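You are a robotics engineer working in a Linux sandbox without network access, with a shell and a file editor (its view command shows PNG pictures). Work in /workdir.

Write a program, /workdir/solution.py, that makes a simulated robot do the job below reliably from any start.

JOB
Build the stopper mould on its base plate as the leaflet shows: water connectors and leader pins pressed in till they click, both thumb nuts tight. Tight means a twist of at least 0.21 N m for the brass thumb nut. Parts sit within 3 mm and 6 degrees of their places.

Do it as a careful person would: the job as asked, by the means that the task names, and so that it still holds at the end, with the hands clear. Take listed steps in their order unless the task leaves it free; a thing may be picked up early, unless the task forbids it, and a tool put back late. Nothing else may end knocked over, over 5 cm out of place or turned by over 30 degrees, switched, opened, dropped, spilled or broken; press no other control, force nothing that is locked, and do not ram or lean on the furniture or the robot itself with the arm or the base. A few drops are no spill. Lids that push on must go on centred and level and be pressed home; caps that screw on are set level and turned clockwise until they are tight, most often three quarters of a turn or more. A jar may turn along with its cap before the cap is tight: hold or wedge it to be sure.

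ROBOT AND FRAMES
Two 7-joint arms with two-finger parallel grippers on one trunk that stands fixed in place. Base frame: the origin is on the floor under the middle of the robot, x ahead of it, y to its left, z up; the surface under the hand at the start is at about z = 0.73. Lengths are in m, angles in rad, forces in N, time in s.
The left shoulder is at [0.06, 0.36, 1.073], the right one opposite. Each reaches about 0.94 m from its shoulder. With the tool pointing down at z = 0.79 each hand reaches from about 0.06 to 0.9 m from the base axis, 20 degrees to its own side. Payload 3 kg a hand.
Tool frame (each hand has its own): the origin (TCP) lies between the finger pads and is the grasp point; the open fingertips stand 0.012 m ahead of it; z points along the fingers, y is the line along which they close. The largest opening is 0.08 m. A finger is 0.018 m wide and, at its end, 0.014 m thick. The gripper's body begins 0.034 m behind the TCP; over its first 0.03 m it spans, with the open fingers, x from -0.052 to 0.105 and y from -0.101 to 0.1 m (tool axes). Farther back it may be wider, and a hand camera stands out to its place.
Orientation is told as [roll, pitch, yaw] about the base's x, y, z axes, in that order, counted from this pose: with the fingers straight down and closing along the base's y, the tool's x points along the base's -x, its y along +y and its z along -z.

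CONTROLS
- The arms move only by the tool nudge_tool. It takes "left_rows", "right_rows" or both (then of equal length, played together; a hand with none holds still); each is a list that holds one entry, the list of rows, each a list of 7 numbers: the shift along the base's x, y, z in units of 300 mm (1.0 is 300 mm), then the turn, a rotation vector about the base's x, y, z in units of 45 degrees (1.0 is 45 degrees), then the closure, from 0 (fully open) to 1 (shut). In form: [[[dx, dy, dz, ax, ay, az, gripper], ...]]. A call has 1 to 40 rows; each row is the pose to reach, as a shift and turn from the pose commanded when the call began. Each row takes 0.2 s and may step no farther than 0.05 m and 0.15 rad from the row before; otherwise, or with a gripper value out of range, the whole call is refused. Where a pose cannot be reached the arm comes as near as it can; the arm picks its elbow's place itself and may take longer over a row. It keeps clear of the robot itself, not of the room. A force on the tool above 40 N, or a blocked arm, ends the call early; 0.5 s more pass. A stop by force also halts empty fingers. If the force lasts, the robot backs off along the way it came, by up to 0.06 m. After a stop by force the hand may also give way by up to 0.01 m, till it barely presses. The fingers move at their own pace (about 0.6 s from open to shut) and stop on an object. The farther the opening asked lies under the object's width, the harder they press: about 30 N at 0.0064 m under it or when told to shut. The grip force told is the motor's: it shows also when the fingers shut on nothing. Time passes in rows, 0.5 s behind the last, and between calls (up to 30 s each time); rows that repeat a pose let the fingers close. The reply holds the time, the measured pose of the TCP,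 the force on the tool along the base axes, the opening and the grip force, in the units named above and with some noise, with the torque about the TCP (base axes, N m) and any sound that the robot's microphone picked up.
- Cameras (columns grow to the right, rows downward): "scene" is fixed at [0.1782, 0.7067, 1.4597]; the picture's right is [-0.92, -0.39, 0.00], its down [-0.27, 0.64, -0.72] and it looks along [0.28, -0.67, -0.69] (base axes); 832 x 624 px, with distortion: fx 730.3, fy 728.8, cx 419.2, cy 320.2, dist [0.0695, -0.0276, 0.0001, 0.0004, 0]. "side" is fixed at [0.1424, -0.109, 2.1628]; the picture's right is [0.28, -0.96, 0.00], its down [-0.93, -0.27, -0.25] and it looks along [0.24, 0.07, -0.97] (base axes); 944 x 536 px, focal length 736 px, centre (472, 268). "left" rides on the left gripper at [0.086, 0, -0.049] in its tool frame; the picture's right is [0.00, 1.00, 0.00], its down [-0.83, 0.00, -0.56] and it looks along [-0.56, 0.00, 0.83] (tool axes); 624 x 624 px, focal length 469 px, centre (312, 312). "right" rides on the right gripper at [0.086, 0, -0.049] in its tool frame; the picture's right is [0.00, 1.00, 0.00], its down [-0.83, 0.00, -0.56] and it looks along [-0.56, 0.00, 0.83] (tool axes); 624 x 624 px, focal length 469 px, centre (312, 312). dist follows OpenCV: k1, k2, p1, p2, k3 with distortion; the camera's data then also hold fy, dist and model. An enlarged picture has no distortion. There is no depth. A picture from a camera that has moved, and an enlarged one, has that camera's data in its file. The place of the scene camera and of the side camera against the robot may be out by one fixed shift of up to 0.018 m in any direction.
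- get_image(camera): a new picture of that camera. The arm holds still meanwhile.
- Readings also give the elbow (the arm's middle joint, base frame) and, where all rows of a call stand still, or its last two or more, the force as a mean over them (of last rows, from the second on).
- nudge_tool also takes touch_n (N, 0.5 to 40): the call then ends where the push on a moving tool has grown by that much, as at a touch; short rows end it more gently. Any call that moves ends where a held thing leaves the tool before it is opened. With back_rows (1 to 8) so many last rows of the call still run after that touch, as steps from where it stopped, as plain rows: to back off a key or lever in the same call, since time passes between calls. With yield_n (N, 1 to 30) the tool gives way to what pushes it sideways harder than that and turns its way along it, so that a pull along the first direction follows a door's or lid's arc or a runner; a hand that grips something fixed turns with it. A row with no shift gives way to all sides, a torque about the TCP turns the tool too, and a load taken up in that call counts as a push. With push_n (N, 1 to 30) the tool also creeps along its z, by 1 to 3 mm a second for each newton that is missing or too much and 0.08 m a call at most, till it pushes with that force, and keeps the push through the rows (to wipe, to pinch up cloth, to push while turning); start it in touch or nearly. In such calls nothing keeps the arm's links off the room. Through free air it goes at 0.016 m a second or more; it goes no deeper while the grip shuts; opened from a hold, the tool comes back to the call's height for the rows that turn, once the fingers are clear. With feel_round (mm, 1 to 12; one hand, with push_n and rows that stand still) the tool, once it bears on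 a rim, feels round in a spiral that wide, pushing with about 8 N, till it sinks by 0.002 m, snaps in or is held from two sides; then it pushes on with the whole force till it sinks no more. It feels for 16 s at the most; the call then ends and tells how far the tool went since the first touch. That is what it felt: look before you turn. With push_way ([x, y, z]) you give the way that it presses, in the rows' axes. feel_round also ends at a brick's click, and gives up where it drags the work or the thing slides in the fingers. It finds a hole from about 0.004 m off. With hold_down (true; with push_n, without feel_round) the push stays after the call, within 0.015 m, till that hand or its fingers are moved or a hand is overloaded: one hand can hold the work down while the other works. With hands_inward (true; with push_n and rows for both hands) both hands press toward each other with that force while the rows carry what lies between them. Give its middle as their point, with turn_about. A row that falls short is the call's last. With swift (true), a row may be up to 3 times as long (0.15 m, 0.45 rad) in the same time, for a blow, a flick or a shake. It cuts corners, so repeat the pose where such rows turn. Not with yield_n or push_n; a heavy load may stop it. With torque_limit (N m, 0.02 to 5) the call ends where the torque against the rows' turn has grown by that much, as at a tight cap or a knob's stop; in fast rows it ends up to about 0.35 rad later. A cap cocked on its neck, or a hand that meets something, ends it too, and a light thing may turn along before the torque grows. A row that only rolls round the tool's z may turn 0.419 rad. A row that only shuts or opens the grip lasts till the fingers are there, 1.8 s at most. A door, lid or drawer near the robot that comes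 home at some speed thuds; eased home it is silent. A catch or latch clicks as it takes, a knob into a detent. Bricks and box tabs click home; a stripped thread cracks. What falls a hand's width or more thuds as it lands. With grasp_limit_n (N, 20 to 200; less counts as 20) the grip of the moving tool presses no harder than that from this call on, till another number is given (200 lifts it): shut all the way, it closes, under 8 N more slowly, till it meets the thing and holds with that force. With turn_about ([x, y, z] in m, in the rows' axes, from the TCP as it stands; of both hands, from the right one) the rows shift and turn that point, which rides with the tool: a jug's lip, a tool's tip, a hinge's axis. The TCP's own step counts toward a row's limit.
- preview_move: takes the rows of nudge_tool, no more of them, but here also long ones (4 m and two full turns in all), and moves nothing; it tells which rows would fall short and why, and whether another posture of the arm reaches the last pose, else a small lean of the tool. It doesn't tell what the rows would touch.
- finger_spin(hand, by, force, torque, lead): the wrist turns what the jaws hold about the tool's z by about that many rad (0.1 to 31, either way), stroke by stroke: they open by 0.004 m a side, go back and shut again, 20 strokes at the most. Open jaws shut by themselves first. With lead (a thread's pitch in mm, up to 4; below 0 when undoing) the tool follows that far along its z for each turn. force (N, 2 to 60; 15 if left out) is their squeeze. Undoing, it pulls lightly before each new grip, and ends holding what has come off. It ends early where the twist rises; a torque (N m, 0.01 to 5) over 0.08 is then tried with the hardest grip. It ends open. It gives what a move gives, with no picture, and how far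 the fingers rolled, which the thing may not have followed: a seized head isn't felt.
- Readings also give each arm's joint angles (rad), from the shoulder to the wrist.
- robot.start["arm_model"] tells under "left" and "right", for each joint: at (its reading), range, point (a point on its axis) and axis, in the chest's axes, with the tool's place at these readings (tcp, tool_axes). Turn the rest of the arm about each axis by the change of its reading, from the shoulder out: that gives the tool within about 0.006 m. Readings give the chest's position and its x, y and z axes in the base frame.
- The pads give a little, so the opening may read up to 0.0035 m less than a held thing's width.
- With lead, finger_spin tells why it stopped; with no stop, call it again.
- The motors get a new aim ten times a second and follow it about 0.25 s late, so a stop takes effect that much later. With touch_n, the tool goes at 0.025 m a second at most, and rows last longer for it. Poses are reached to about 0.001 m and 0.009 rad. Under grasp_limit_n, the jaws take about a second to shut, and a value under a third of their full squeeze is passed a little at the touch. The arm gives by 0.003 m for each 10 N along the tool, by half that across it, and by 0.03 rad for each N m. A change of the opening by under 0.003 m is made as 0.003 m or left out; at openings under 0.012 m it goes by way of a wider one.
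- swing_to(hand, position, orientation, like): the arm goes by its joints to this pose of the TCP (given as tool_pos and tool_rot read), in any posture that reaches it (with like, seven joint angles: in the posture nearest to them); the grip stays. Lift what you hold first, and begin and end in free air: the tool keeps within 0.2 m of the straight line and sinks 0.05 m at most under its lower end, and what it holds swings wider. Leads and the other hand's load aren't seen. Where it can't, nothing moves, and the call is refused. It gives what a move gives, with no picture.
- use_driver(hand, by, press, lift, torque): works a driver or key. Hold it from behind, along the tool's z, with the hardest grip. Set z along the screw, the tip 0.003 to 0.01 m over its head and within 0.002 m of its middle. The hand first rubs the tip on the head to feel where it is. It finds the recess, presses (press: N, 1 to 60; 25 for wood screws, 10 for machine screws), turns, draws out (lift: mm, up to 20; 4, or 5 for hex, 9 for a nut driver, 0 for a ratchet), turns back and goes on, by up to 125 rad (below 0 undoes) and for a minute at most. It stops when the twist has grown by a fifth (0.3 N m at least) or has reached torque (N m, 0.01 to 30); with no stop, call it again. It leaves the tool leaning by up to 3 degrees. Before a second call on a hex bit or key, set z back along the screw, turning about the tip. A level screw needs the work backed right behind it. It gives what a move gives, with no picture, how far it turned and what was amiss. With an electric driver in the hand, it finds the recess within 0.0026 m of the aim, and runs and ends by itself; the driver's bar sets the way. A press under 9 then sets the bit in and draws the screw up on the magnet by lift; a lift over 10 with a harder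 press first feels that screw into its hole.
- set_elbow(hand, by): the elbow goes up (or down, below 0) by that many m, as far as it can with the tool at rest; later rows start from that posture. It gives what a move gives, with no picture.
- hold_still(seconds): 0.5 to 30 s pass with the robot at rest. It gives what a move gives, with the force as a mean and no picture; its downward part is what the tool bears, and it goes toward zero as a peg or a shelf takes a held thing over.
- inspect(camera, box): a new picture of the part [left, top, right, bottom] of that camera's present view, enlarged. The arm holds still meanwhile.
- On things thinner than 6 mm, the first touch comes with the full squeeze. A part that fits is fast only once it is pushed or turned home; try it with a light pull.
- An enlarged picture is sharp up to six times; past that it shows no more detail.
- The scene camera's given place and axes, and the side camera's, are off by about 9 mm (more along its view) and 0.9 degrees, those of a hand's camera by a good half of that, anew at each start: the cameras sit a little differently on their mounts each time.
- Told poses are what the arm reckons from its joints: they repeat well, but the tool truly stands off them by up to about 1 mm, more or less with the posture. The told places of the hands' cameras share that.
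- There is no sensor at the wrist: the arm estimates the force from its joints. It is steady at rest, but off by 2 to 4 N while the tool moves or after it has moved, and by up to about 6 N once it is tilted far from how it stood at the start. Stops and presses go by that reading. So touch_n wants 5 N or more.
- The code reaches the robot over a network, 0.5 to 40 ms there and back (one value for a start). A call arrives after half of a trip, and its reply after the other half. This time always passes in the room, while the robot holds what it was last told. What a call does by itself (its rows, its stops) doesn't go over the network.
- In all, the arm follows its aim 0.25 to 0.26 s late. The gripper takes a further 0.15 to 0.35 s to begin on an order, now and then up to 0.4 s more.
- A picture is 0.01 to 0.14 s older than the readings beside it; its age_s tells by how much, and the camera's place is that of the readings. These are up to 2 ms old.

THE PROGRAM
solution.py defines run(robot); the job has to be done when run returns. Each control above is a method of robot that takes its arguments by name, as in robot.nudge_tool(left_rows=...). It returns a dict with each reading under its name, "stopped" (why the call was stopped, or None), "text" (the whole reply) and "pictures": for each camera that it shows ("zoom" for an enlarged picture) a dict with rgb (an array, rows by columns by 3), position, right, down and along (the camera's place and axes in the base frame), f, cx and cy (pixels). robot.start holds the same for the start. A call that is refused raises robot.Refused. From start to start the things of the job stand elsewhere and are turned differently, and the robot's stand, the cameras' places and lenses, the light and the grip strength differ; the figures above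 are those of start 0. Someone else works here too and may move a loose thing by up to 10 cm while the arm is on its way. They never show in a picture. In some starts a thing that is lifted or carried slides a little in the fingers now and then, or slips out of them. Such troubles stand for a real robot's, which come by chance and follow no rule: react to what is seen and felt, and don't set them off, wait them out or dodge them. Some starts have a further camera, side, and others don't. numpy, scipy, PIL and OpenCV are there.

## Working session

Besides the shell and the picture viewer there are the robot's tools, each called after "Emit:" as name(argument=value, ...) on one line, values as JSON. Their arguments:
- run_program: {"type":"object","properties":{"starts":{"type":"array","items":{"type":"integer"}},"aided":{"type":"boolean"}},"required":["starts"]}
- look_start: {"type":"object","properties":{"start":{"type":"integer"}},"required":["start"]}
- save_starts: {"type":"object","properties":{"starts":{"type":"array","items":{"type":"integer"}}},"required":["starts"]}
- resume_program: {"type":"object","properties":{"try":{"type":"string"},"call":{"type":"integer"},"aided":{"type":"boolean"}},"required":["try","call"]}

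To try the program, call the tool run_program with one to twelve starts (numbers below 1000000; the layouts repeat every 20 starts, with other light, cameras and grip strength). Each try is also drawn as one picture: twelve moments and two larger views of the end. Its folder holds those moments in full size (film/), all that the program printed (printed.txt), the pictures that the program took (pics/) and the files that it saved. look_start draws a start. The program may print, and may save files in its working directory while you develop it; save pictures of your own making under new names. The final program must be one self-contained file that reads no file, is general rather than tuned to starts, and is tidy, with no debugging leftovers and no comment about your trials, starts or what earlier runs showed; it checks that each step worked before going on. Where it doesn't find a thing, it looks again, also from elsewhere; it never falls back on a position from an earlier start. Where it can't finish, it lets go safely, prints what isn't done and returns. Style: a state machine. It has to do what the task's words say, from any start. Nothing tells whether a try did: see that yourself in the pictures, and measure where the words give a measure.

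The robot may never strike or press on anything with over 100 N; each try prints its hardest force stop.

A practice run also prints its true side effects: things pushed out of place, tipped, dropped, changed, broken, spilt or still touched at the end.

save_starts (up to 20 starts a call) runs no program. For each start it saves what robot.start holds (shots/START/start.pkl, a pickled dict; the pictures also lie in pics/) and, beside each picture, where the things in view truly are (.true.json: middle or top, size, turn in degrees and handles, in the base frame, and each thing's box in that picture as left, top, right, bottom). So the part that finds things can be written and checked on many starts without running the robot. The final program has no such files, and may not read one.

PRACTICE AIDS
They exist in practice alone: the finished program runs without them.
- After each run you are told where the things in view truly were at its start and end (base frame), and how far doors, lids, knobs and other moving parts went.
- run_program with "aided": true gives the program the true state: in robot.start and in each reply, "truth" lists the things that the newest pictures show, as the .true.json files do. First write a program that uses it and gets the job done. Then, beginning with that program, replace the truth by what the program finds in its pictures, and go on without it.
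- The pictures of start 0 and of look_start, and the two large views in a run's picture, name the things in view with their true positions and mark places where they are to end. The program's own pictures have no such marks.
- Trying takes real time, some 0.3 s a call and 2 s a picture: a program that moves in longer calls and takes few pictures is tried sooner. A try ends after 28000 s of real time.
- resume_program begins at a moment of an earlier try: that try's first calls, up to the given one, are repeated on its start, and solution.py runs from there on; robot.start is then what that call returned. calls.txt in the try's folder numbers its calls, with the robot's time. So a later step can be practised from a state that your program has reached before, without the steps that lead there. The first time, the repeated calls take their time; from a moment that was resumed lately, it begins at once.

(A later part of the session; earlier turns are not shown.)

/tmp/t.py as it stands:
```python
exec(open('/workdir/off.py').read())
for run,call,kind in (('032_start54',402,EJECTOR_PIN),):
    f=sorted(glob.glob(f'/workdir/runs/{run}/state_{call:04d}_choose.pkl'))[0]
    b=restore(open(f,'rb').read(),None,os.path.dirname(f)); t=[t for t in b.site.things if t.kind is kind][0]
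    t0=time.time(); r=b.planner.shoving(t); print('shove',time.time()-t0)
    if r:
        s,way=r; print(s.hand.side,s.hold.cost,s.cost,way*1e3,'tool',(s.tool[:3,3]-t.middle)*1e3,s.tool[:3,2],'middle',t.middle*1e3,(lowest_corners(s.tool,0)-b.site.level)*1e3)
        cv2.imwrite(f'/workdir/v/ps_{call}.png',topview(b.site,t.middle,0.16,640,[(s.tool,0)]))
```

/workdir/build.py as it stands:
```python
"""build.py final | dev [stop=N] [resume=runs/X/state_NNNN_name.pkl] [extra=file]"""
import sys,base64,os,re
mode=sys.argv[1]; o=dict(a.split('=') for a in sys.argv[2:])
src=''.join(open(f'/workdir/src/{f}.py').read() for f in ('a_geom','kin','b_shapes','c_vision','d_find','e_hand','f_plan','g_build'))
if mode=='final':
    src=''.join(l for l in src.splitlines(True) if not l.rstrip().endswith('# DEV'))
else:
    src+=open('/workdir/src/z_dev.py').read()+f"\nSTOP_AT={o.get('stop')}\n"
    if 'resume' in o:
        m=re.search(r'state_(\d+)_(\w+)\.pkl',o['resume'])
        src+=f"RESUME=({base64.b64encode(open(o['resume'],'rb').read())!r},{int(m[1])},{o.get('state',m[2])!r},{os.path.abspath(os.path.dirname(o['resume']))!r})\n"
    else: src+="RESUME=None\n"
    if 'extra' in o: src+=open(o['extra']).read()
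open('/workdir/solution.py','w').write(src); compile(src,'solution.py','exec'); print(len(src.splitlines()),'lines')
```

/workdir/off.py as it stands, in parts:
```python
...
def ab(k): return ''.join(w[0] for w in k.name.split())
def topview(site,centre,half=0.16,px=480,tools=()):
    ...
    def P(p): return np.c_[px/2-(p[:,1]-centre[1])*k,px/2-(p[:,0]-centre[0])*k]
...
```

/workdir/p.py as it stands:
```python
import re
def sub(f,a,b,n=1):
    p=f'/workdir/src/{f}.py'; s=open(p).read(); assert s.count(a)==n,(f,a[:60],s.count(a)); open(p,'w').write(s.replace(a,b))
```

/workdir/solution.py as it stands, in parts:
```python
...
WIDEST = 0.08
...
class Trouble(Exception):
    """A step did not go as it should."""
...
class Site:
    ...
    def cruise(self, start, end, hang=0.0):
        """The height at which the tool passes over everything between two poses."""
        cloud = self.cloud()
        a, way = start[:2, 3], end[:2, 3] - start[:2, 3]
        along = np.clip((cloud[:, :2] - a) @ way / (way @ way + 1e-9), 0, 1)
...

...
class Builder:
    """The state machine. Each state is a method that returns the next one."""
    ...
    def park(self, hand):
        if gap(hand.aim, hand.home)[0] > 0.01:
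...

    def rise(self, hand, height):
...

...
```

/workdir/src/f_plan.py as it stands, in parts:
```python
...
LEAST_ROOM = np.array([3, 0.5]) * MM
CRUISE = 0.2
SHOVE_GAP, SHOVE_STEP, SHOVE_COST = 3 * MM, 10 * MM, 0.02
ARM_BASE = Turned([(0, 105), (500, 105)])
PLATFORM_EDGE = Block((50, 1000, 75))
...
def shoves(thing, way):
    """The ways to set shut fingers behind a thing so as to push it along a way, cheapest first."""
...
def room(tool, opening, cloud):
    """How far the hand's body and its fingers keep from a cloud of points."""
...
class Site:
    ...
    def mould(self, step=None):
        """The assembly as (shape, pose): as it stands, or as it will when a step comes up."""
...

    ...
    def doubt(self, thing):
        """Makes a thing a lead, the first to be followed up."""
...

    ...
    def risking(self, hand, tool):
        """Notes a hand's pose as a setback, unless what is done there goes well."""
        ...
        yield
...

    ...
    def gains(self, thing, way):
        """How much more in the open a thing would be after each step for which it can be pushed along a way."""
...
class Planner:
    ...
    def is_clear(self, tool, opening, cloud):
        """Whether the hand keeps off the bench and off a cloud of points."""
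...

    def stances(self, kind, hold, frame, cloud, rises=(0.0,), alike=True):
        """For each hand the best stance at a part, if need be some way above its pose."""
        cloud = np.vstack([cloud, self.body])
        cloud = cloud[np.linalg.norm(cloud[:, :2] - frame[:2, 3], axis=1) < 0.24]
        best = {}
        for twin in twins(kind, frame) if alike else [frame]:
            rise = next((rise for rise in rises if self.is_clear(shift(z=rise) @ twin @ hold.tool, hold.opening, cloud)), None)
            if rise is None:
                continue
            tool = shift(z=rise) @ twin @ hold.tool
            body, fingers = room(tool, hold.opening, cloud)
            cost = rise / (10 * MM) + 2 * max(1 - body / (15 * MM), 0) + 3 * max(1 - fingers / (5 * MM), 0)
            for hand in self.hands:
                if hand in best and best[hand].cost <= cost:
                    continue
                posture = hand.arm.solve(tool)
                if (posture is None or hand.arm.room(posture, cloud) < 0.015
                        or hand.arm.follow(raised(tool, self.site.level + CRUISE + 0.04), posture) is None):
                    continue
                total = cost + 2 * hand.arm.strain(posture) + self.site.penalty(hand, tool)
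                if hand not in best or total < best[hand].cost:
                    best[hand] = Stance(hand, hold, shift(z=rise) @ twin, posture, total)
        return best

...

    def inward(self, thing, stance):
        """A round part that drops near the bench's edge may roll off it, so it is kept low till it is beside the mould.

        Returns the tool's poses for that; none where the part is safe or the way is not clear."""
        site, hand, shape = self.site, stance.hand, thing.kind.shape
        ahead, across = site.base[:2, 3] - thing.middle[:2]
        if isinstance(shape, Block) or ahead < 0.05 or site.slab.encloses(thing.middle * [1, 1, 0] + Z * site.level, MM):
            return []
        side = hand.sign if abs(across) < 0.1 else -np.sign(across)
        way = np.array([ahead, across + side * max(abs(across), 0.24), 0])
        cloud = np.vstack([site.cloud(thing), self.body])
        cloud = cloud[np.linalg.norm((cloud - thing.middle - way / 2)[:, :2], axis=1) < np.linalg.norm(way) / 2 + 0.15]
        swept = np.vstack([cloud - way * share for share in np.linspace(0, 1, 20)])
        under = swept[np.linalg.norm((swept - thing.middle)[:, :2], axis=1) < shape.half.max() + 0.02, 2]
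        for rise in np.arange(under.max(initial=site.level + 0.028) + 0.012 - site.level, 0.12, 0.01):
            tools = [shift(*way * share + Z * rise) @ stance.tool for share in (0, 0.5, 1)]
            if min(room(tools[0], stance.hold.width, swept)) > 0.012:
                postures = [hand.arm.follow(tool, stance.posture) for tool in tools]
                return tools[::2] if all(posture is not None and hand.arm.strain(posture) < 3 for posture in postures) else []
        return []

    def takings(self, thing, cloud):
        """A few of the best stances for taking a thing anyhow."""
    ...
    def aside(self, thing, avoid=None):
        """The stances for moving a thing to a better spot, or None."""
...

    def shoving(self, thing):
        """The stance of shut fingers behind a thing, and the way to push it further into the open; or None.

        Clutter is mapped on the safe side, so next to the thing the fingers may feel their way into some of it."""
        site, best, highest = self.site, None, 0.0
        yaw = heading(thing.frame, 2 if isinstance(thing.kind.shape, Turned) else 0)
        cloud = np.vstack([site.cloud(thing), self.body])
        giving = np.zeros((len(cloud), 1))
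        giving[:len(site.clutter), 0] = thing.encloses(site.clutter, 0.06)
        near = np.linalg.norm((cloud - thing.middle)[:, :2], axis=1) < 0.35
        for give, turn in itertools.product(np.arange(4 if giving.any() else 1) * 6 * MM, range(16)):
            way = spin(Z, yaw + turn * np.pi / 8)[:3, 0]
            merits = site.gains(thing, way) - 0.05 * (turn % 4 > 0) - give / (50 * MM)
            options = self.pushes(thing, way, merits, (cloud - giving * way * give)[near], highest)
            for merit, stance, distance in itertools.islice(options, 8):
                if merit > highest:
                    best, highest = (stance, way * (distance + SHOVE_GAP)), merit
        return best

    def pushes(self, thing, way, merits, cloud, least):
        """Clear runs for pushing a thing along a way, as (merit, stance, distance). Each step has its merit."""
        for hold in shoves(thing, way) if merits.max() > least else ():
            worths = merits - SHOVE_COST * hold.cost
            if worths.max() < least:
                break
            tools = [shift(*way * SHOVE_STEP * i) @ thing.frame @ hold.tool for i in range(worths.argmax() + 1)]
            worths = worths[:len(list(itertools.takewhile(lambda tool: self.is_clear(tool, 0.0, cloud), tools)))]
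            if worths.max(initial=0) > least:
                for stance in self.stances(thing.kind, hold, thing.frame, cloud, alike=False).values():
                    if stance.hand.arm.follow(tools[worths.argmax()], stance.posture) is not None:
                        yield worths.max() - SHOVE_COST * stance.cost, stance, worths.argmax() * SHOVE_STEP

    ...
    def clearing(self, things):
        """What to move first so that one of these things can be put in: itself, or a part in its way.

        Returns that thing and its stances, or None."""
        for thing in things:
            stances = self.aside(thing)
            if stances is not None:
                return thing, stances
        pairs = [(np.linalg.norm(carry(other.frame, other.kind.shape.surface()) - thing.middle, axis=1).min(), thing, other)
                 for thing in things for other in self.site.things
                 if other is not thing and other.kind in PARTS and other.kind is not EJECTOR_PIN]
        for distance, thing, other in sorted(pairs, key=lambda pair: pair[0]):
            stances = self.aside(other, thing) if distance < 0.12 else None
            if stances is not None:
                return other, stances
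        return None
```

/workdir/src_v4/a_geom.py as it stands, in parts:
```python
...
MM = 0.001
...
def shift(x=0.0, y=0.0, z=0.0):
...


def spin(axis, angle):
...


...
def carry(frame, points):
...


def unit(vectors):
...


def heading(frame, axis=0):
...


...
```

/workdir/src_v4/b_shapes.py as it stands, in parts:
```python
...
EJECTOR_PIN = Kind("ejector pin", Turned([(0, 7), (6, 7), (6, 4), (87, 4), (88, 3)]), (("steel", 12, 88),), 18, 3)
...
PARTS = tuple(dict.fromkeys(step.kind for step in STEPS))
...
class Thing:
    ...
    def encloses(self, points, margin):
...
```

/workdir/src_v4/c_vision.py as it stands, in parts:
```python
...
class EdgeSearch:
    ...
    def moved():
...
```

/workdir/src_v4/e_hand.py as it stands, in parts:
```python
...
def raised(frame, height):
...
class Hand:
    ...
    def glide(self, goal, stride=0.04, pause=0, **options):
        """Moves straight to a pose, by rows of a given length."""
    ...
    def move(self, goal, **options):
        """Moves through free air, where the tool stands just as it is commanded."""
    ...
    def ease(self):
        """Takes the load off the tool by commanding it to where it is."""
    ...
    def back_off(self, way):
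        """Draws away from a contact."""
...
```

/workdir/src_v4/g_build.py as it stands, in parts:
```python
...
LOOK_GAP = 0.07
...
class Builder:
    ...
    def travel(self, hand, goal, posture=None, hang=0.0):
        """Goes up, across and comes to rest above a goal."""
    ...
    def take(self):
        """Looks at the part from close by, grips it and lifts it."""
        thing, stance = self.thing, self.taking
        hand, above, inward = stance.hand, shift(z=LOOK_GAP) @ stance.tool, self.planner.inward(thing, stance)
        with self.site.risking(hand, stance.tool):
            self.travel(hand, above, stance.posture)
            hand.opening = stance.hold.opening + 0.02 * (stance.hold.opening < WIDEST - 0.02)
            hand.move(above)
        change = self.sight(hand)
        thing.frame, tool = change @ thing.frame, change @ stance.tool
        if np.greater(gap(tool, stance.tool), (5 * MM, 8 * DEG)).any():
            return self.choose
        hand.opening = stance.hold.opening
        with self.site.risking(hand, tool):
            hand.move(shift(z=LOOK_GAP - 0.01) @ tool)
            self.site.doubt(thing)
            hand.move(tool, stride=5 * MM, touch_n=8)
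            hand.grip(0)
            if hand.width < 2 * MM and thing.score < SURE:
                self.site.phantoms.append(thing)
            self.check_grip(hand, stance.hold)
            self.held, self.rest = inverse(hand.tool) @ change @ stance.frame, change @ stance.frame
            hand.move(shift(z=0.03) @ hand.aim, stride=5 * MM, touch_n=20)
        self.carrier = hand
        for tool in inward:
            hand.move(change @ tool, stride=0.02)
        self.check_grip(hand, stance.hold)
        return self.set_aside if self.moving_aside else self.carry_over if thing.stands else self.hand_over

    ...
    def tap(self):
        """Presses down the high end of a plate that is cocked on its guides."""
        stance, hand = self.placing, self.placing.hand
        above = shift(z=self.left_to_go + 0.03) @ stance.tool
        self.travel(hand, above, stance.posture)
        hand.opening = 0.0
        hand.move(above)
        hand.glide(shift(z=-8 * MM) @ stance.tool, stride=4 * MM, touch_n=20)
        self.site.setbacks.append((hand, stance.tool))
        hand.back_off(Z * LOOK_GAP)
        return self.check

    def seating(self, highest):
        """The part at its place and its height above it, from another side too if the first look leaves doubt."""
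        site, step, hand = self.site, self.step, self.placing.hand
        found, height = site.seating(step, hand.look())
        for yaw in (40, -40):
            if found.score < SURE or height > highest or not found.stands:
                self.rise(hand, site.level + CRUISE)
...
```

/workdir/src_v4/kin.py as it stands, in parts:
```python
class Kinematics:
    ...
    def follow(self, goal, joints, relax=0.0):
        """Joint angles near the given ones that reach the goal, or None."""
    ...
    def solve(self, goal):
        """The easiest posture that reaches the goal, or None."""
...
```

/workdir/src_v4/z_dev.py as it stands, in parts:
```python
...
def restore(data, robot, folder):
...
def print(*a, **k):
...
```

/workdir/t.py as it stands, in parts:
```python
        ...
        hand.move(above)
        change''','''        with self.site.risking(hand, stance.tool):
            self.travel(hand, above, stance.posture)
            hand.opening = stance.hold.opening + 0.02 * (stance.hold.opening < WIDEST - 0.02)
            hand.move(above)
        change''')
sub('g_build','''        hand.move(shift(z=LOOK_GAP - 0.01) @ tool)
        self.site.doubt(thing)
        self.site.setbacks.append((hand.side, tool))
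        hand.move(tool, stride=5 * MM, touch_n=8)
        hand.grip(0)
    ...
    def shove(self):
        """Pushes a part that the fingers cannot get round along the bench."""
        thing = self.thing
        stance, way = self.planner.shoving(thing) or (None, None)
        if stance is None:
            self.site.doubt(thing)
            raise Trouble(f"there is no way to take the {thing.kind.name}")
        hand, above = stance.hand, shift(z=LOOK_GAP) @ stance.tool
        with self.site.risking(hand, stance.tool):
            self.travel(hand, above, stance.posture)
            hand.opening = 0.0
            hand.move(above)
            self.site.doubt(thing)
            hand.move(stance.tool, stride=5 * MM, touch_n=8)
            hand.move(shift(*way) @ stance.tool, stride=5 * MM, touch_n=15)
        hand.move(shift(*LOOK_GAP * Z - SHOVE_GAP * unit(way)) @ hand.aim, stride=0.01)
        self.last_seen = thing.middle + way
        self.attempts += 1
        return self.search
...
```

```bash
cd /workdir && cat > /tmp/e.py <<'EOF'
exec(open('/workdir/p.py').read())
s=open('/workdir/src/f_plan.py').read()
i=s.index('        pairs = [(np.linalg.norm(carry(other.frame'); 
s=s[:i]+'''        for thing in things:
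            gaps = {other: np.linalg.norm(carry(other.frame, other.kind.shape.surface()) - thing.middle, axis=1).min()
                    for other in self.site.things if other is not thing and other.kind in PARTS and other.kind is not EJECTOR_PIN}
            near = sorted((other for other in gaps if gaps[other] < 0.12), key=gaps.get)
            if near and (self.takings(thing, self.site.cloud(thing, *near)) or not self.shoving(thing)):
                for other in near:
                    if stances := self.aside(other, thing):
                        return other, stances
        return None
'''
open('/workdir/src/f_plan.py','w').write(s)
sub('f_plan','''        for thing in things:
            stances = self.aside(thing)
            if stances is not None:
                return thing, stances
''','''        for thing in things:
            if stances := self.aside(thing):
                return thing, stances
''')
sub('f_plan','''    def stances(self, kind, hold, frame, cloud, rises=(0.0,), alike=True):''','''    def stances(self, kind, hold, frame, cloud, rises=(0.0,), alike=True, arm_room=0.015):''')
sub('f_plan','''hand.arm.room(posture, cloud) < 0.015''','''hand.arm.room(posture, cloud) < arm_room''')
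sub('f_plan','''self.stances(thing.kind, hold, thing.frame, cloud, alike=False).values():
                    if stance.hand.arm.follow''','''self.stances(thing.kind, hold, thing.frame, cloud, alike=False, arm_room=0.0).values():
                    if stance.hand.arm.follow''')
sub('f_plan','''    def inward(self, thing, stance):
        """A round part that drops near the bench's edge may roll off it, so it is kept low till it is beside the mould.

        Returns the tool's poses for that; none where the part is safe or the way is not clear."""
        site, hand, shape = self.site, stance.hand, thing.kind.shape
        ahead, across = site.base[:2, 3] - thing.middle[:2]
        if isinstance(shape, Block) or ahead < 0.05 or site.slab.encloses(thing.middle * [1, 1, 0] + Z * site.level, MM):
            return []
''','''    def off_edge(self, thing, stance):
        """The shift that takes a round part, barely lifted, away from the bench's edge as far as the way is clear."""
        shape, cloud = thing.kind.shape, np.vstack([self.site.cloud(thing), self.body])
        cloud = cloud[np.linalg.norm((cloud - thing.middle)[:, :2], axis=1) < 0.35]
        surface, others = carry(thing.frame, shape.surface()), cKDTree(cloud)
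        ahead = self.site.base[0, 3] - SAFE_FROM_EDGE - thing.middle[0] if isinstance(shape, Turned) else 0

        def is_free(way):
            tool = shift(*way) @ stance.tool
            posture = stance.hand.arm.follow(tool, stance.posture)
            return (others.query(surface + way)[0].min() > 8 * MM and min(room(tool, stance.hold.width, cloud)) > 8 * MM
                    and posture is not None and stance.hand.arm.room(posture, cloud) > 0.015)

        runs = [list(itertools.takewhile(is_free, np.outer(np.arange(0.01, ahead, 0.01), (1, slope, 0)) + Z * BARE_LIFT))
                for slope in (0, 0.5, -0.5, 1, -1)]
        longest = max(runs, key=len)
        return longest[-1] if len(longest) > 1 else np.zeros(3)

    def inward(self, thing, stance, moved):
        """A round part that drops near the bench's edge may roll off it, so it is kept low till it is beside the mould.

        Returns the tool's poses for that, after a first shift; none where the part is safe or the way is not clear."""
        site, hand, shape = self.site, stance.hand, thing.kind.shape
        middle, start = thing.middle + moved * [1, 1, 0], shift(*moved[:2]) @ stance.tool
        ahead, across = site.base[:2, 3] - middle[:2]
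        if isinstance(shape, Block) or ahead < 0.05 or site.slab.encloses(middle * [1, 1, 0] + Z * site.level, MM):
            return []
''')
sub('f_plan','''(cloud - thing.middle - way / 2)[:, :2]''','''(cloud - middle - way / 2)[:, :2]''')
sub('f_plan','''(swept - thing.middle)[:, :2]''','''(swept - middle)[:, :2]''')
sub('f_plan','''shift(*way * share + Z * rise) @ stance.tool for''','''shift(*way * share + Z * rise) @ start for''')
sub('f_plan','''CRUISE = 0.2
''','''CRUISE = 0.2
BARE_LIFT, SAFE_FROM_EDGE = 6 * MM, 0.1
''')
sub('g_build','''        hand, above, inward = stance.hand, shift(z=LOOK_GAP) @ stance.tool, self.planner.inward(thing, stance)
''','''        hand, above = stance.hand, shift(z=LOOK_GAP) @ stance.tool
        off_edge = self.planner.off_edge(thing, stance)
        inward = self.planner.inward(thing, stance, off_edge)
''')
sub('g_build','''            hand.move(shift(z=0.03) @ hand.aim, stride=5 * MM, touch_n=20)
        self.carrier = hand
''','''            if off_edge.any():
                hand.move(shift(z=off_edge[2]) @ tool)
                hand.move(shift(*off_edge) @ tool, stride=0.02)
            hand.move(shift(z=0.03) @ hand.aim, stride=5 * MM, touch_n=20)
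        self.carrier = hand
''')
sub('g_build','''        """Pushes a part that the fingers cannot get round along the bench."""''','''        """Pushes a part that the fingers cannot get round along the bench, into the open."""''')
sub('g_build','''        with self.site.risking(hand, stance.tool):
            self.travel(hand, above, stance.posture)
            hand.opening = 0.0
            hand.move(above)
            self.site.doubt(thing)
            hand.move(stance.tool, stride=5 * MM, touch_n=8)
            hand.move(shift(*way) @ stance.tool, stride=5 * MM, touch_n=15)
        hand.move(shift(*LOOK_GAP * Z - SHOVE_GAP * unit(way)) @ hand.aim, stride=0.01)
''','''        self.site.setbacks.append((hand, stance.tool))
        self.travel(hand, above, stance.posture)
        hand.opening = 0.0
        hand.move(above)
        self.site.doubt(thing)
        if not hand.glide(stance.tool, stride=5 * MM, touch_n=8):
            hand.ease()
        hand.glide(shift(*way) @ hand.aim, stride=5 * MM, touch_n=15)
        hand.back_off(LOOK_GAP * Z - SHOVE_GAP * unit(way))
''')
EOF
python3 /tmp/e.py && sed -n 1,82p src/a_geom.py && python3 /tmp/t.py
```

```text
"""Builds the stopper mould on its base plate, following the leaflet.

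Lengths are in metres unless a name or comment says mm; poses are 4 x 4 matrices.
"""
import contextlib
import copy
import functools
import itertools
from dataclasses import dataclass

import cv2
import numpy as np
from scipy.optimize import least_squares
from scipy.spatial import cKDTree
from scipy.spatial.transform import Rotation

MM = 0.001
DEG = np.pi / 180
X, Y, Z = np.eye(3)


# ---------------------------------------------------------------- geometry

def rotation(vector):
    return cv2.Rodrigues(np.asarray(vector, float))[0]


def rotation_vector(matrix):
    return Rotation.from_matrix(matrix).as_rotvec()


def pose(turn=None, place=(0, 0, 0)):
    result = np.eye(4)
    if turn is not None:
        result[:3, :3] = turn
    result[:3, 3] = place
    return result


def shift(x=0.0, y=0.0, z=0.0):
    return pose(None, (x, y, z))


def spin(axis, angle):
    return pose(rotation(axis * angle))


def inverse(frame):
    return pose(frame[:3, :3].T, -frame[:3, :3].T @ frame[:3, 3])


def carry(frame, points):
    return np.asarray(points) @ frame[:3, :3].T + frame[:3, 3]


def unit(vectors):
    return vectors / (np.linalg.norm(vectors, axis=-1, keepdims=True) + 1e-12)


def heading(frame, axis=0):
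    return np.arctan2(frame[1, axis], frame[0, axis])


def gap(a, b):
    """Distance and angle between two poses."""
    return (np.linalg.norm(a[:3, 3] - b[:3, 3]),
            np.linalg.norm(rotation_vector(a[:3, :3] @ b[:3, :3].T)))


def align(a, b):
    """The smallest rotation that takes direction a to direction b."""
    axis = np.cross(a, b)
    return rotation(unit(axis) * np.arctan2(np.linalg.norm(axis), np.dot(a, b)))


DOWNWARD = pose(np.diag([-1.0, 1.0, -1.0]))


def tool_down(place, yaw=0.0, lean=0.0):
    """The tool pointing down; a positive lean raises its camera."""
    return shift(*place) @ spin(Z, yaw) @ spin(Y, lean) @ DOWNWARD

shove 74.7387478351593
```

```bash
cd /workdir && cat > /tmp/t3.py <<'EOF'
import sys; sys.argv=['x']; __name__='m'
exec(open('/workdir/pstress.py').read())
np.set_printoptions(precision=2,suppress=True,linewidth=190)
f='/workdir/runs/032_start54/state_0402_choose.pkl'; b=restore(open(f,'rb').read(),None,os.path.dirname(f)); t=[t for t in b.site.things if t.kind is EJECTOR_PIN][0]
site=b.site; P=b.planner
yaw=heading(t.frame,2)
for turn in (3,4):
    way = spin(Z, yaw + turn * np.pi / 8)[:3, 0]; g=site.gains(t,way); print(g)
    cloud=site.cloud(t); cloud[np.flatnonzero(t.encloses(site.clutter,0.06))]-=way*0.012
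    for h in shoves(t,way):
        T=t.frame@h.tool
        if not P.is_clear(T,0,cloud): continue
        for hd in b.hands:
            q=hd.arm.solve(T)
            if q is None or hd.arm.room(q,cloud)<0: continue
            print(turn,hd.side,h.cost,T[:3,2],T[:3,0],hd.arm.room(q,cloud),hd.arm.follow(raised(T,site.level+.24),q) is not None,[(P.is_clear(shift(*way*0.01*i)@T,0,cloud), round(hd.arm.room(hd.arm.follow(shift(*way*0.01*i)@T,q),cloud)*1e3)) for i in range(6)])
cv2.imwrite('/workdir/v/ps_54.png',topview(site,t.middle-[0.08,0,0],0.25,700))
EOF
python3 /tmp/t3.py
```

```text
[ 0.    0.09  0.19  0.28  0.38  0.46  0.49  0.46  0.44  0.43  0.42  0.41  0.39  0.31  0.22  0.14 -0.04]
3 left 2.8 [ 0.69  0.14 -0.71] [0.69 0.14 0.71] 0.004476421720212162 True [(np.True_, 4), (np.True_, 9), (np.False_, 14), (np.False_, 19), (np.False_, 24), (np.False_, 30)]
3 left 3.3 [ 0.69  0.14 -0.71] [0.69 0.14 0.71] 0.007622255957588642 True [(np.True_, 8), (np.False_, 12), (np.False_, 17), (np.False_, 22), (np.False_, 28), (np.False_, 34)]
[0.   0.1  0.2  0.3  0.4  0.5  0.6  0.68 0.7  0.71 0.62 0.53 0.44 0.35 0.25 0.03]
4 left 3.3 [ 0.71  0.05 -0.71] [0.71 0.05 0.71] 0.011306608884997349 True [(np.True_, 11), (np.True_, 11), (np.True_, 12), (np.False_, 13), (np.False_, 14), (np.False_, 16)]
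4 left 3.8 [ 0.71  0.05 -0.71] [0.71 0.05 0.71] 0.012135648799547913 True [(np.True_, 12), (np.True_, 13), (np.True_, 13), (np.False_, 14), (np.False_, 16), (np.False_, 18)]
```

View /workdir/v/ps_54.png

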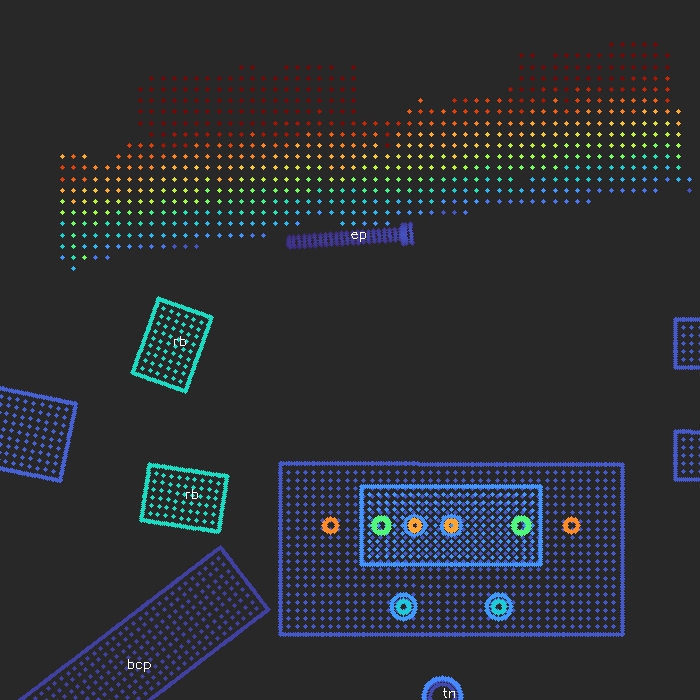

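```bash
cd /workdir && cat > /tmp/e.py <<'EOF'
exec(open('/workdir/p.py').read())
sub('f_plan','''        site, best, highest = self.site, None, 0.0
''','''        site, best, highest = self.site, None, 0.02
''')
sub('f_plan','''            merits = site.gains(thing, way) - 0.05 * (turn % 4 > 0) - give / (50 * MM)
''','''            merits = site.gains(thing, way) * 0.9 ** ((turn % 4 > 0) + give / (1.5 * MM))
''')
sub('f_plan','''            worths = merits - SHOVE_COST * hold.cost
''','''            worths = merits * SHOVE_EASE ** hold.cost
''')
sub('f_plan','''yield worths.max() - SHOVE_COST * stance.cost, stance''','''yield worths.max() * SHOVE_EASE ** stance.cost, stance''')
sub('f_plan','''SHOVE_GAP, SHOVE_STEP, SHOVE_COST = 3 * MM, 10 * MM, 0.02''','''SHOVE_GAP, SHOVE_STEP, SHOVE_EASE = 3 * MM, 10 * MM, 0.95''')
EOF
python3 /tmp/e.py && (python3 /tmp/t.py & python3 pstress.py 52,85,104,163,201,160,131,53; wait)
```

```text
52 start50 step 12 lp lying free/hit at [146. 156.] shove 17s
85 start46 step 0 bc lying free/hit at [190.  47.] shove 39s
shove 82.65263199806213
left 3.8 5.292616449592779 [-22.94  -1.63   0.  ] tool [ 11.27 -21.33  14.96] [ 0.71  0.05 -0.71] middle [765.86  82.54 734.83] [16.31  5.7 ]
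104 start46 step 16 cc lying free/hit at [55. 27.] shove 81s
163 start62 step 15 cc lying free/hit at [180. -30.] shove 42s
201 start57 step 19 tn lying free/hit at [59. 34.] shove 20s
160 start51 step 11 scp upright lean23+11 at [ 48. 136.] plan 1s
131 start62 step 12 lp lying free/hit at [54. -2.] NONE(clear cc) 148s
53 start47 step 0 bc lying free/rolled at [ 188. -208.] shove 40s
```

```bash
cd /workdir && cat > /tmp/t5.py <<'EOF'
import sys
exec(open('/workdir/off.py').read())
np.set_printoptions(precision=0,suppress=True,linewidth=190)
for run in sys.argv[1:]:
    for f in sorted(glob.glob(f'/workdir/runs/{run}/state_*_take.pkl')):
        b=restore(open(f,'rb').read(),None,os.path.dirname(f)); t=b.thing; s=b.site
        d=t.middle[0]-s.base[0,3]+0.215
        t0=time.time(); o=b.planner.off_edge(t,b.taking); i=b.planner.inward(t,b.taking,o); i0=b.planner.inward(t,b.taking,np.zeros(3))
        if isinstance(t.kind.shape,Turned) and d<0.11 or o.any():
            print(run,ab(t.kind),'lies' if t.lies else '',f'edge {d*1e3:.0f} y {(t.middle[1]-s.base[1,3])*1e3:.0f}','off',o*1e3,'inward',[(x[:3,3]-b.taking.tool[:3,3])*1e3 for x in i[1:]],'before',[(x[:3,3]-b.taking.tool[:3,3])*1e3 for x in i0[1:]],f'{time.time()-t0:.1f}s')
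EOF
python3 /tmp/t5.py 032_start56 032_start51 032_start57 032_start58 029_start44 027_start25 032_start53
```

```text
032_start56 lp lies edge 42 y -163 off [ 70. -35.   6.] inward [array([173., -77.,  46.])] before [array([173., -77.,  46.])] 0.2s
032_start56 cc  edge 100 y -126 off [0. 0. 0.] inward [array([ 115., -114.,   60.])] before [array([ 115., -114.,   60.])] 0.2s
032_start56 tn  edge 25 y -54 off [40.  0.  6.] inward [array([ 190., -186.,   70.])] before [array([ 190., -186.,   70.])] 0.3s
032_start51 rc lies edge 110 y -181 off [0. 0. 0.] inward [array([105., -59.,  40.])] before [array([105., -59.,  40.])] 0.1s
032_start51 rs  edge 59 y -14 off [30.  0.  6.] inward [array([156., 254.,  72.])] before [array([156., 254.,  72.])] 0.2s
032_start51 rs  edge 43 y -266 off [70. 35.  6.] inward [array([172.,  26.,  59.])] before [array([172.,   0.,  59.])] 0.2s
032_start51 cc  edge 71 y -69 off [0. 0. 0.] inward [array([144., 309.,  96.])] before [array([144., 309.,  96.])] 0.1s
032_start51 tn  edge 38 y -119 off [ 70. -35.   6.] inward [array([ 177., -121.,   50.])] before [array([ 177., -121.,   40.])] 0.2s
032_start57 bc lies edge 70 y -261 off [40.  0.  6.] inward [array([145.,   0.,  40.])] before [array([145.,   0.,  40.])] 0.1s
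032_start57 rs  edge 28 y -23 off [0. 0. 0.] inward [array([187., 263.,  70.])] before [array([187., 263.,  70.])] 0.2s
032_start57 lp lies edge 78 y -20 off [0. 0. 0.] inward [array([ 137., -220.,   86.])] before [array([ 137., -220.,   86.])] 0.2s
032_start57 cc  edge 81 y -113 off [20.  0.  6.] inward [array([ 134., -127.,   60.])] before [array([ 134., -127.,   60.])] 0.2s
032_start57 tn  edge 58 y -170 off [50.  0.  6.] inward [array([157., -70.,  50.])] before [array([157., -70.,  40.])] 0.2s
032_start58 bc lies edge 107 y 27 off [0. 0. 0.] inward [array([108., 213.,  82.])] before [array([108., 213.,  82.])] 0.1s
032_start58 rc lies edge 89 y -227 off [20.  0.  6.] inward [array([126., -13.,  40.])] before [array([126., -13.,  40.])] 0.1s
032_start58 rs  edge 78 y -151 off [30.  0.  6.] inward [array([137., -89.,  50.])] before [array([137., -89.,  40.])] 0.1s
032_start58 lp lies edge 37 y -80 off [70.  0.  6.] inward [array([178., 320.,  96.])] before [array([178., 320.,  50.])] 0.2s
029_start44 bc lies edge 65 y -151 off [40.  0.  6.] inward [array([150., -89.,  76.])] before [array([150., -89.,  46.])] 0.2s
029_start44 rs  edge 46 y -366 off [60. 30.  6.] inward [array([169.,  30.,  40.])] before [array([169.,   0.,  40.])] 0.2s
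029_start44 rs  edge 41 y -64 off [60.  0.  6.] inward [array([ 174., -176.,   76.])] before [array([ 174., -176.,   76.])] 0.3s
029_start44 tn  edge 41 y -248 off [0. 0. 0.] inward [array([174.,   0.,  58.])] before [array([174.,   0.,  58.])] 0.1s
027_start25 rs  edge 86 y -165 off [20.  0.  6.] inward [array([129., -75.,  40.])] before [array([129., -75.,  40.])] 0.1s
027_start25 cc  edge 40 y -80 off [30.  0.  6.] inward [array([175., 320.,  96.])] before [array([175., 320.,  66.])] 0.2s
027_start25 cc  edge 60 y 22 off [0. 0. 0.] inward [array([155., 218.,  70.])] before [array([155., 218.,  70.])] 0.2s
032_start53 bc lies edge 73 y -307 off [40.  0.  6.] inward [array([142.,   0.,  40.])] before [array([142.,   0.,  40.])] 0.1s
032_start53 rc lies edge 35 y -173 off [ 70. -70.   6.] inward [array([180., -70.,  40.])] before [array([180., -67.,  46.])] 0.1s
032_start53 lp lies edge 72 y -116 off [20.  0.  6.] inward [array([ 143., -124.,   86.])] before [array([ 143., -124.,   86.])] 0.2s
032_start53 lp lies edge 77 y -21 off [0. 0. 0.] inward [array([ 138., -219.,   86.])] before [array([ 138., -219.,   86.])] 0.3s
```

```bash
cd /workdir && cat > stress.py <<'EOF'


_take, _dropped = Builder.take, set()
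def take(self):
    nxt = _take(self)
    key = len(self.site.built)
    rng = np.random.default_rng([key, int(abs(self.site.base[0, 3]) * 1e7) % 10007])
    if nxt != self.choose and key not in _dropped and rng.random() < DROP:
        _dropped.add(key)
        hand = self.carrier
        way = (self.site.base[:3, 3] - hand.aim[:3, 3]) * [1, 1, 0]
        if rng.random() > 0.15:
            self.park(self.other(hand))
            self.rise(hand, self.site.cruise(hand.aim, self.site.base, self.hang + 0.03))
            hand.glide(shift(*way * rng.uniform(0, 0.95)) @ hand.aim)
            hand.aim = hand.tool
        else:
            way = way * 0
        hand.opening = min(hand.width + 0.012, WIDEST)
        hand.glide(shift(*unit(way) * 0.05) @ hand.aim, stride=0.017, pause=1)
        raise Trouble(f"DROP {self.thing.kind.name} at {(hand.tool[:3, 3] - self.site.base[:3, 3]) * 1e3}")
    return nxt
Builder.take = take
DROP, ATTEMPTS = 0.3, 7
EOF
cp -r src src_v5; python3 build.py dev extra=stress.py && python3 -c "import ast;ast.parse(open('solution.py').read())" && tail -30 solution.py && cat src/z_dev.py | head -130
```

```text
2586 lines
            builder.run(getattr(builder, RESUME[2]))
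    except StopIteration:
        pass

STOP_AT=None
RESUME=None


_take, _dropped = Builder.take, set()
def take(self):
    nxt = _take(self)
    key = len(self.site.built)
    rng = np.random.default_rng([key, int(abs(self.site.base[0, 3]) * 1e7) % 10007])
    if nxt != self.choose and key not in _dropped and rng.random() < DROP:
        _dropped.add(key)
        hand = self.carrier
        way = (self.site.base[:3, 3] - hand.aim[:3, 3]) * [1, 1, 0]
        if rng.random() > 0.15:
            self.park(self.other(hand))
            self.rise(hand, self.site.cruise(hand.aim, self.site.base, self.hang + 0.03))
            hand.glide(shift(*way * rng.uniform(0, 0.95)) @ hand.aim)
            hand.aim = hand.tool
        else:
            way = way * 0
        hand.opening = min(hand.width + 0.012, WIDEST)
        hand.glide(shift(*unit(way) * 0.05) @ hand.aim, stride=0.017, pause=1)
        raise Trouble(f"DROP {self.thing.kind.name} at {(hand.tool[:3, 3] - self.site.base[:3, 3]) * 1e3}")
    return nxt
Builder.take = take
DROP, ATTEMPTS = 0.3, 7


# ---------------------------------------------------------------- development only
import pickle, time, io, base64
np.set_printoptions(precision=2, suppress=True, linewidth=170)
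SHARED = {k.name: k for k in (*PARTS, PIN_RACK, LONG_RACK, BASE_PLATE)}
SHARED.update({f"step{i}": s for i, s in enumerate(STEPS)})
CALLS = [0]
REFS = {}


class Spy:
    def __init__(self, robot):
        self.robot, self.start, self.Refused = robot, robot.start, robot.Refused

    def __getattr__(self, name):
        def call(**kw):
            CALLS[0] += 1
            r = getattr(self.robot, name)(**kw)
            self.last = r
            extra = {k: v for k, v in r.items() if not k.startswith(("left_", "right_", "chest", "text", "pictures", "truth", "time_s", "stopped")) and "joints allow" not in k and "stops so far" not in k}
            opts = {k: v for k, v in kw.items() if k in ("touch_n", "push_n", "feel_round", "by", "torque", "torque_limit", "yield_n")}
            h = kw.get("hand") or ("left" if "left_rows" in kw else "right")
            if name not in ("get_image", "inspect") and (opts or extra or r.get("stopped") or abs(r[h + "_gripper_force"] - getattr(Spy, h, 0)) > 8):
                print(f"    #{CALLS[0]} t={r['time_s']:.0f} {name} {h} {opts} z={r[h + '_tool_pos'][2]} F={r[h + '_force']} w={r[h + '_grip_width']} g={r[h + '_gripper_force']}", (r.get("stopped") or "").split("hand): ")[-1].replace("the force on the tool changed by as much as was asked", "TOUCH@").split("@")[0][:90], extra or "")
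            if name not in ("get_image", "inspect"):
                setattr(Spy, h, r[h + "_gripper_force"])
            return r
        return call


class Saver(pickle.Pickler):
    def persistent_id(self, obj):
        if isinstance(obj, Spy):
            return "robot"
        if isinstance(obj, View):
            if id(obj) not in REFS:
                REFS[id(obj)] = len(REFS)
                with open(f"ref_{REFS[id(obj)]}.pkl", "wb") as f:
                    pickle.dump({k: v for k, v in obj.__dict__.items() if k not in ("heeded", "screens")}, f)
            return f"view:{REFS[id(obj)]}"
        if isinstance(obj, (Kind, Step)):
            return next(k for k, v in SHARED.items() if v is obj)
        if isinstance(obj, type) and obj.__name__ in globals() and obj.__module__ == Kind.__module__:
            return "class:" + obj.__name__
        return None


def restore(data, robot, folder):
    class Loader(pickle.Unpickler):
        def persistent_load(self, key):
            if key.startswith("view:"):
                view = View.__new__(View)
                view.__dict__.update(pickle.load(open(f"{folder}/ref_{key[5:]}.pkl", "rb")), screens=[])
                if "image" in view.__dict__:
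                    view.rgb, view.white = np.uint8(np.clip(view.__dict__.pop("image") / 1.1, 0, 255)), np.float32([1 / 1.1] * 3)
                view.heeded = np.full(view.rgb.shape[:2], 255, np.uint8)
                return view
            return robot if key == "robot" else globals()[key[6:]] if key.startswith("class:") else SHARED[key]
    return Loader(io.BytesIO(data)).load()


def checkpoint(builder, state):
    name = state.__name__
    built = len(builder.site.built) if builder.site else -1
    if name == "choose" or name == "take":
        print(f"== #{CALLS[0]} {name} {built} {STEPS[built].kind.name if built < len(STEPS) else ''}" + (f" {builder.taking.hand.side}>{builder.placing.hand.side} aside={builder.moving_aside}" if name == "take" else "")) if name == "take" else None
    else:
        print(f"  - #{CALLS[0]} {name}")
    for hand in builder.hands:
        hand.reply = {k: v for k, v in hand.reply.items() if k not in ("pictures", "truth")}
    with open(f"state_{CALLS[0]:04d}_{name}.pkl", "wb") as f:
        Saver(f).dump(builder)
    if STOP_AT is not None and name == "choose" and built >= STOP_AT:
        raise StopIteration


def dev_view(tag, view, items, text, others=()):
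    print(f"    #{CALLS[0]} {tag}: {text}")
    im = np.clip(view.image[..., ::-1], 0, 255).astype(np.uint8).copy()
    for shape, frame in items:
        for p in view.edges_of(shape, frame, others)[1]:
            cv2.circle(im, tuple(int(x * 16) for x in p), 10, (255, 0, 255), -1, cv2.LINE_AA, 4)
    cv2.imwrite(f"dev_{CALLS[0]:04d}_{tag}.jpg", im)


def dev_masks(views):
    if len(views) < 9:
        cv2.imwrite(f"dev_{CALLS[0]:04d}_masks.jpg", np.hstack([np.clip(v.image[..., ::-1] * (0.35 + 0.65 / 255 * v.heeded[..., None]), 0, 255) for v in views[:3]]).astype(np.uint8))


def dev_survey(builder, pairs):
    site = builder.site
    print("base", site.base[:3, 3] * 1e3, heading(site.base) / DEG, "clutter", len(site.clutter))
    print(*[f"{''.join(w[0] for w in t.kind.name.split())}:{t.score:.2f}" for t in site.things])
    im = np.zeros((700, 450, 3), np.uint8)
    for pts, tint in ((site.clutter, (0.3, 0.6, 1)), (site.cloud()[len(site.clutter):], (1, 1, 0.5))):
        for p in pts[np.argsort(pts[:, 2])]:
            cv2.circle(im, (int((p[0] - site.base[0, 3] + 0.3) * 500), int(350 - (p[1] - site.base[1, 3]) * 500)), 2, [float(c * min(255, 60 + (p[2] - site.level) * 1200)) for c in tint], -1)
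    cv2.imwrite("dev_map.jpg", im)


import builtins
LOG = open("log.txt", "w")


def print(*a, **k):
    text = " ".join(map(str, a))
    LOG.write(text + "\n"); LOG.flush()
    if not text.startswith((" ", "==", "base ")) and text.count(":0.") < 5:
        builtins.print(f"#{CALLS[0]} {text[:150]}")


def run(robot):
    spy = Spy(robot)
    try:
        if RESUME is None:
            builder = Builder(spy)
            builder.run(builder.locate_base)
        else:
            CALLS[0] = RESUME[1]
            builder = restore(base64.b64decode(RESUME[0]), spy, RESUME[3])
            builder.run(getattr(builder, RESUME[2]))
    except StopIteration:
        pass
```

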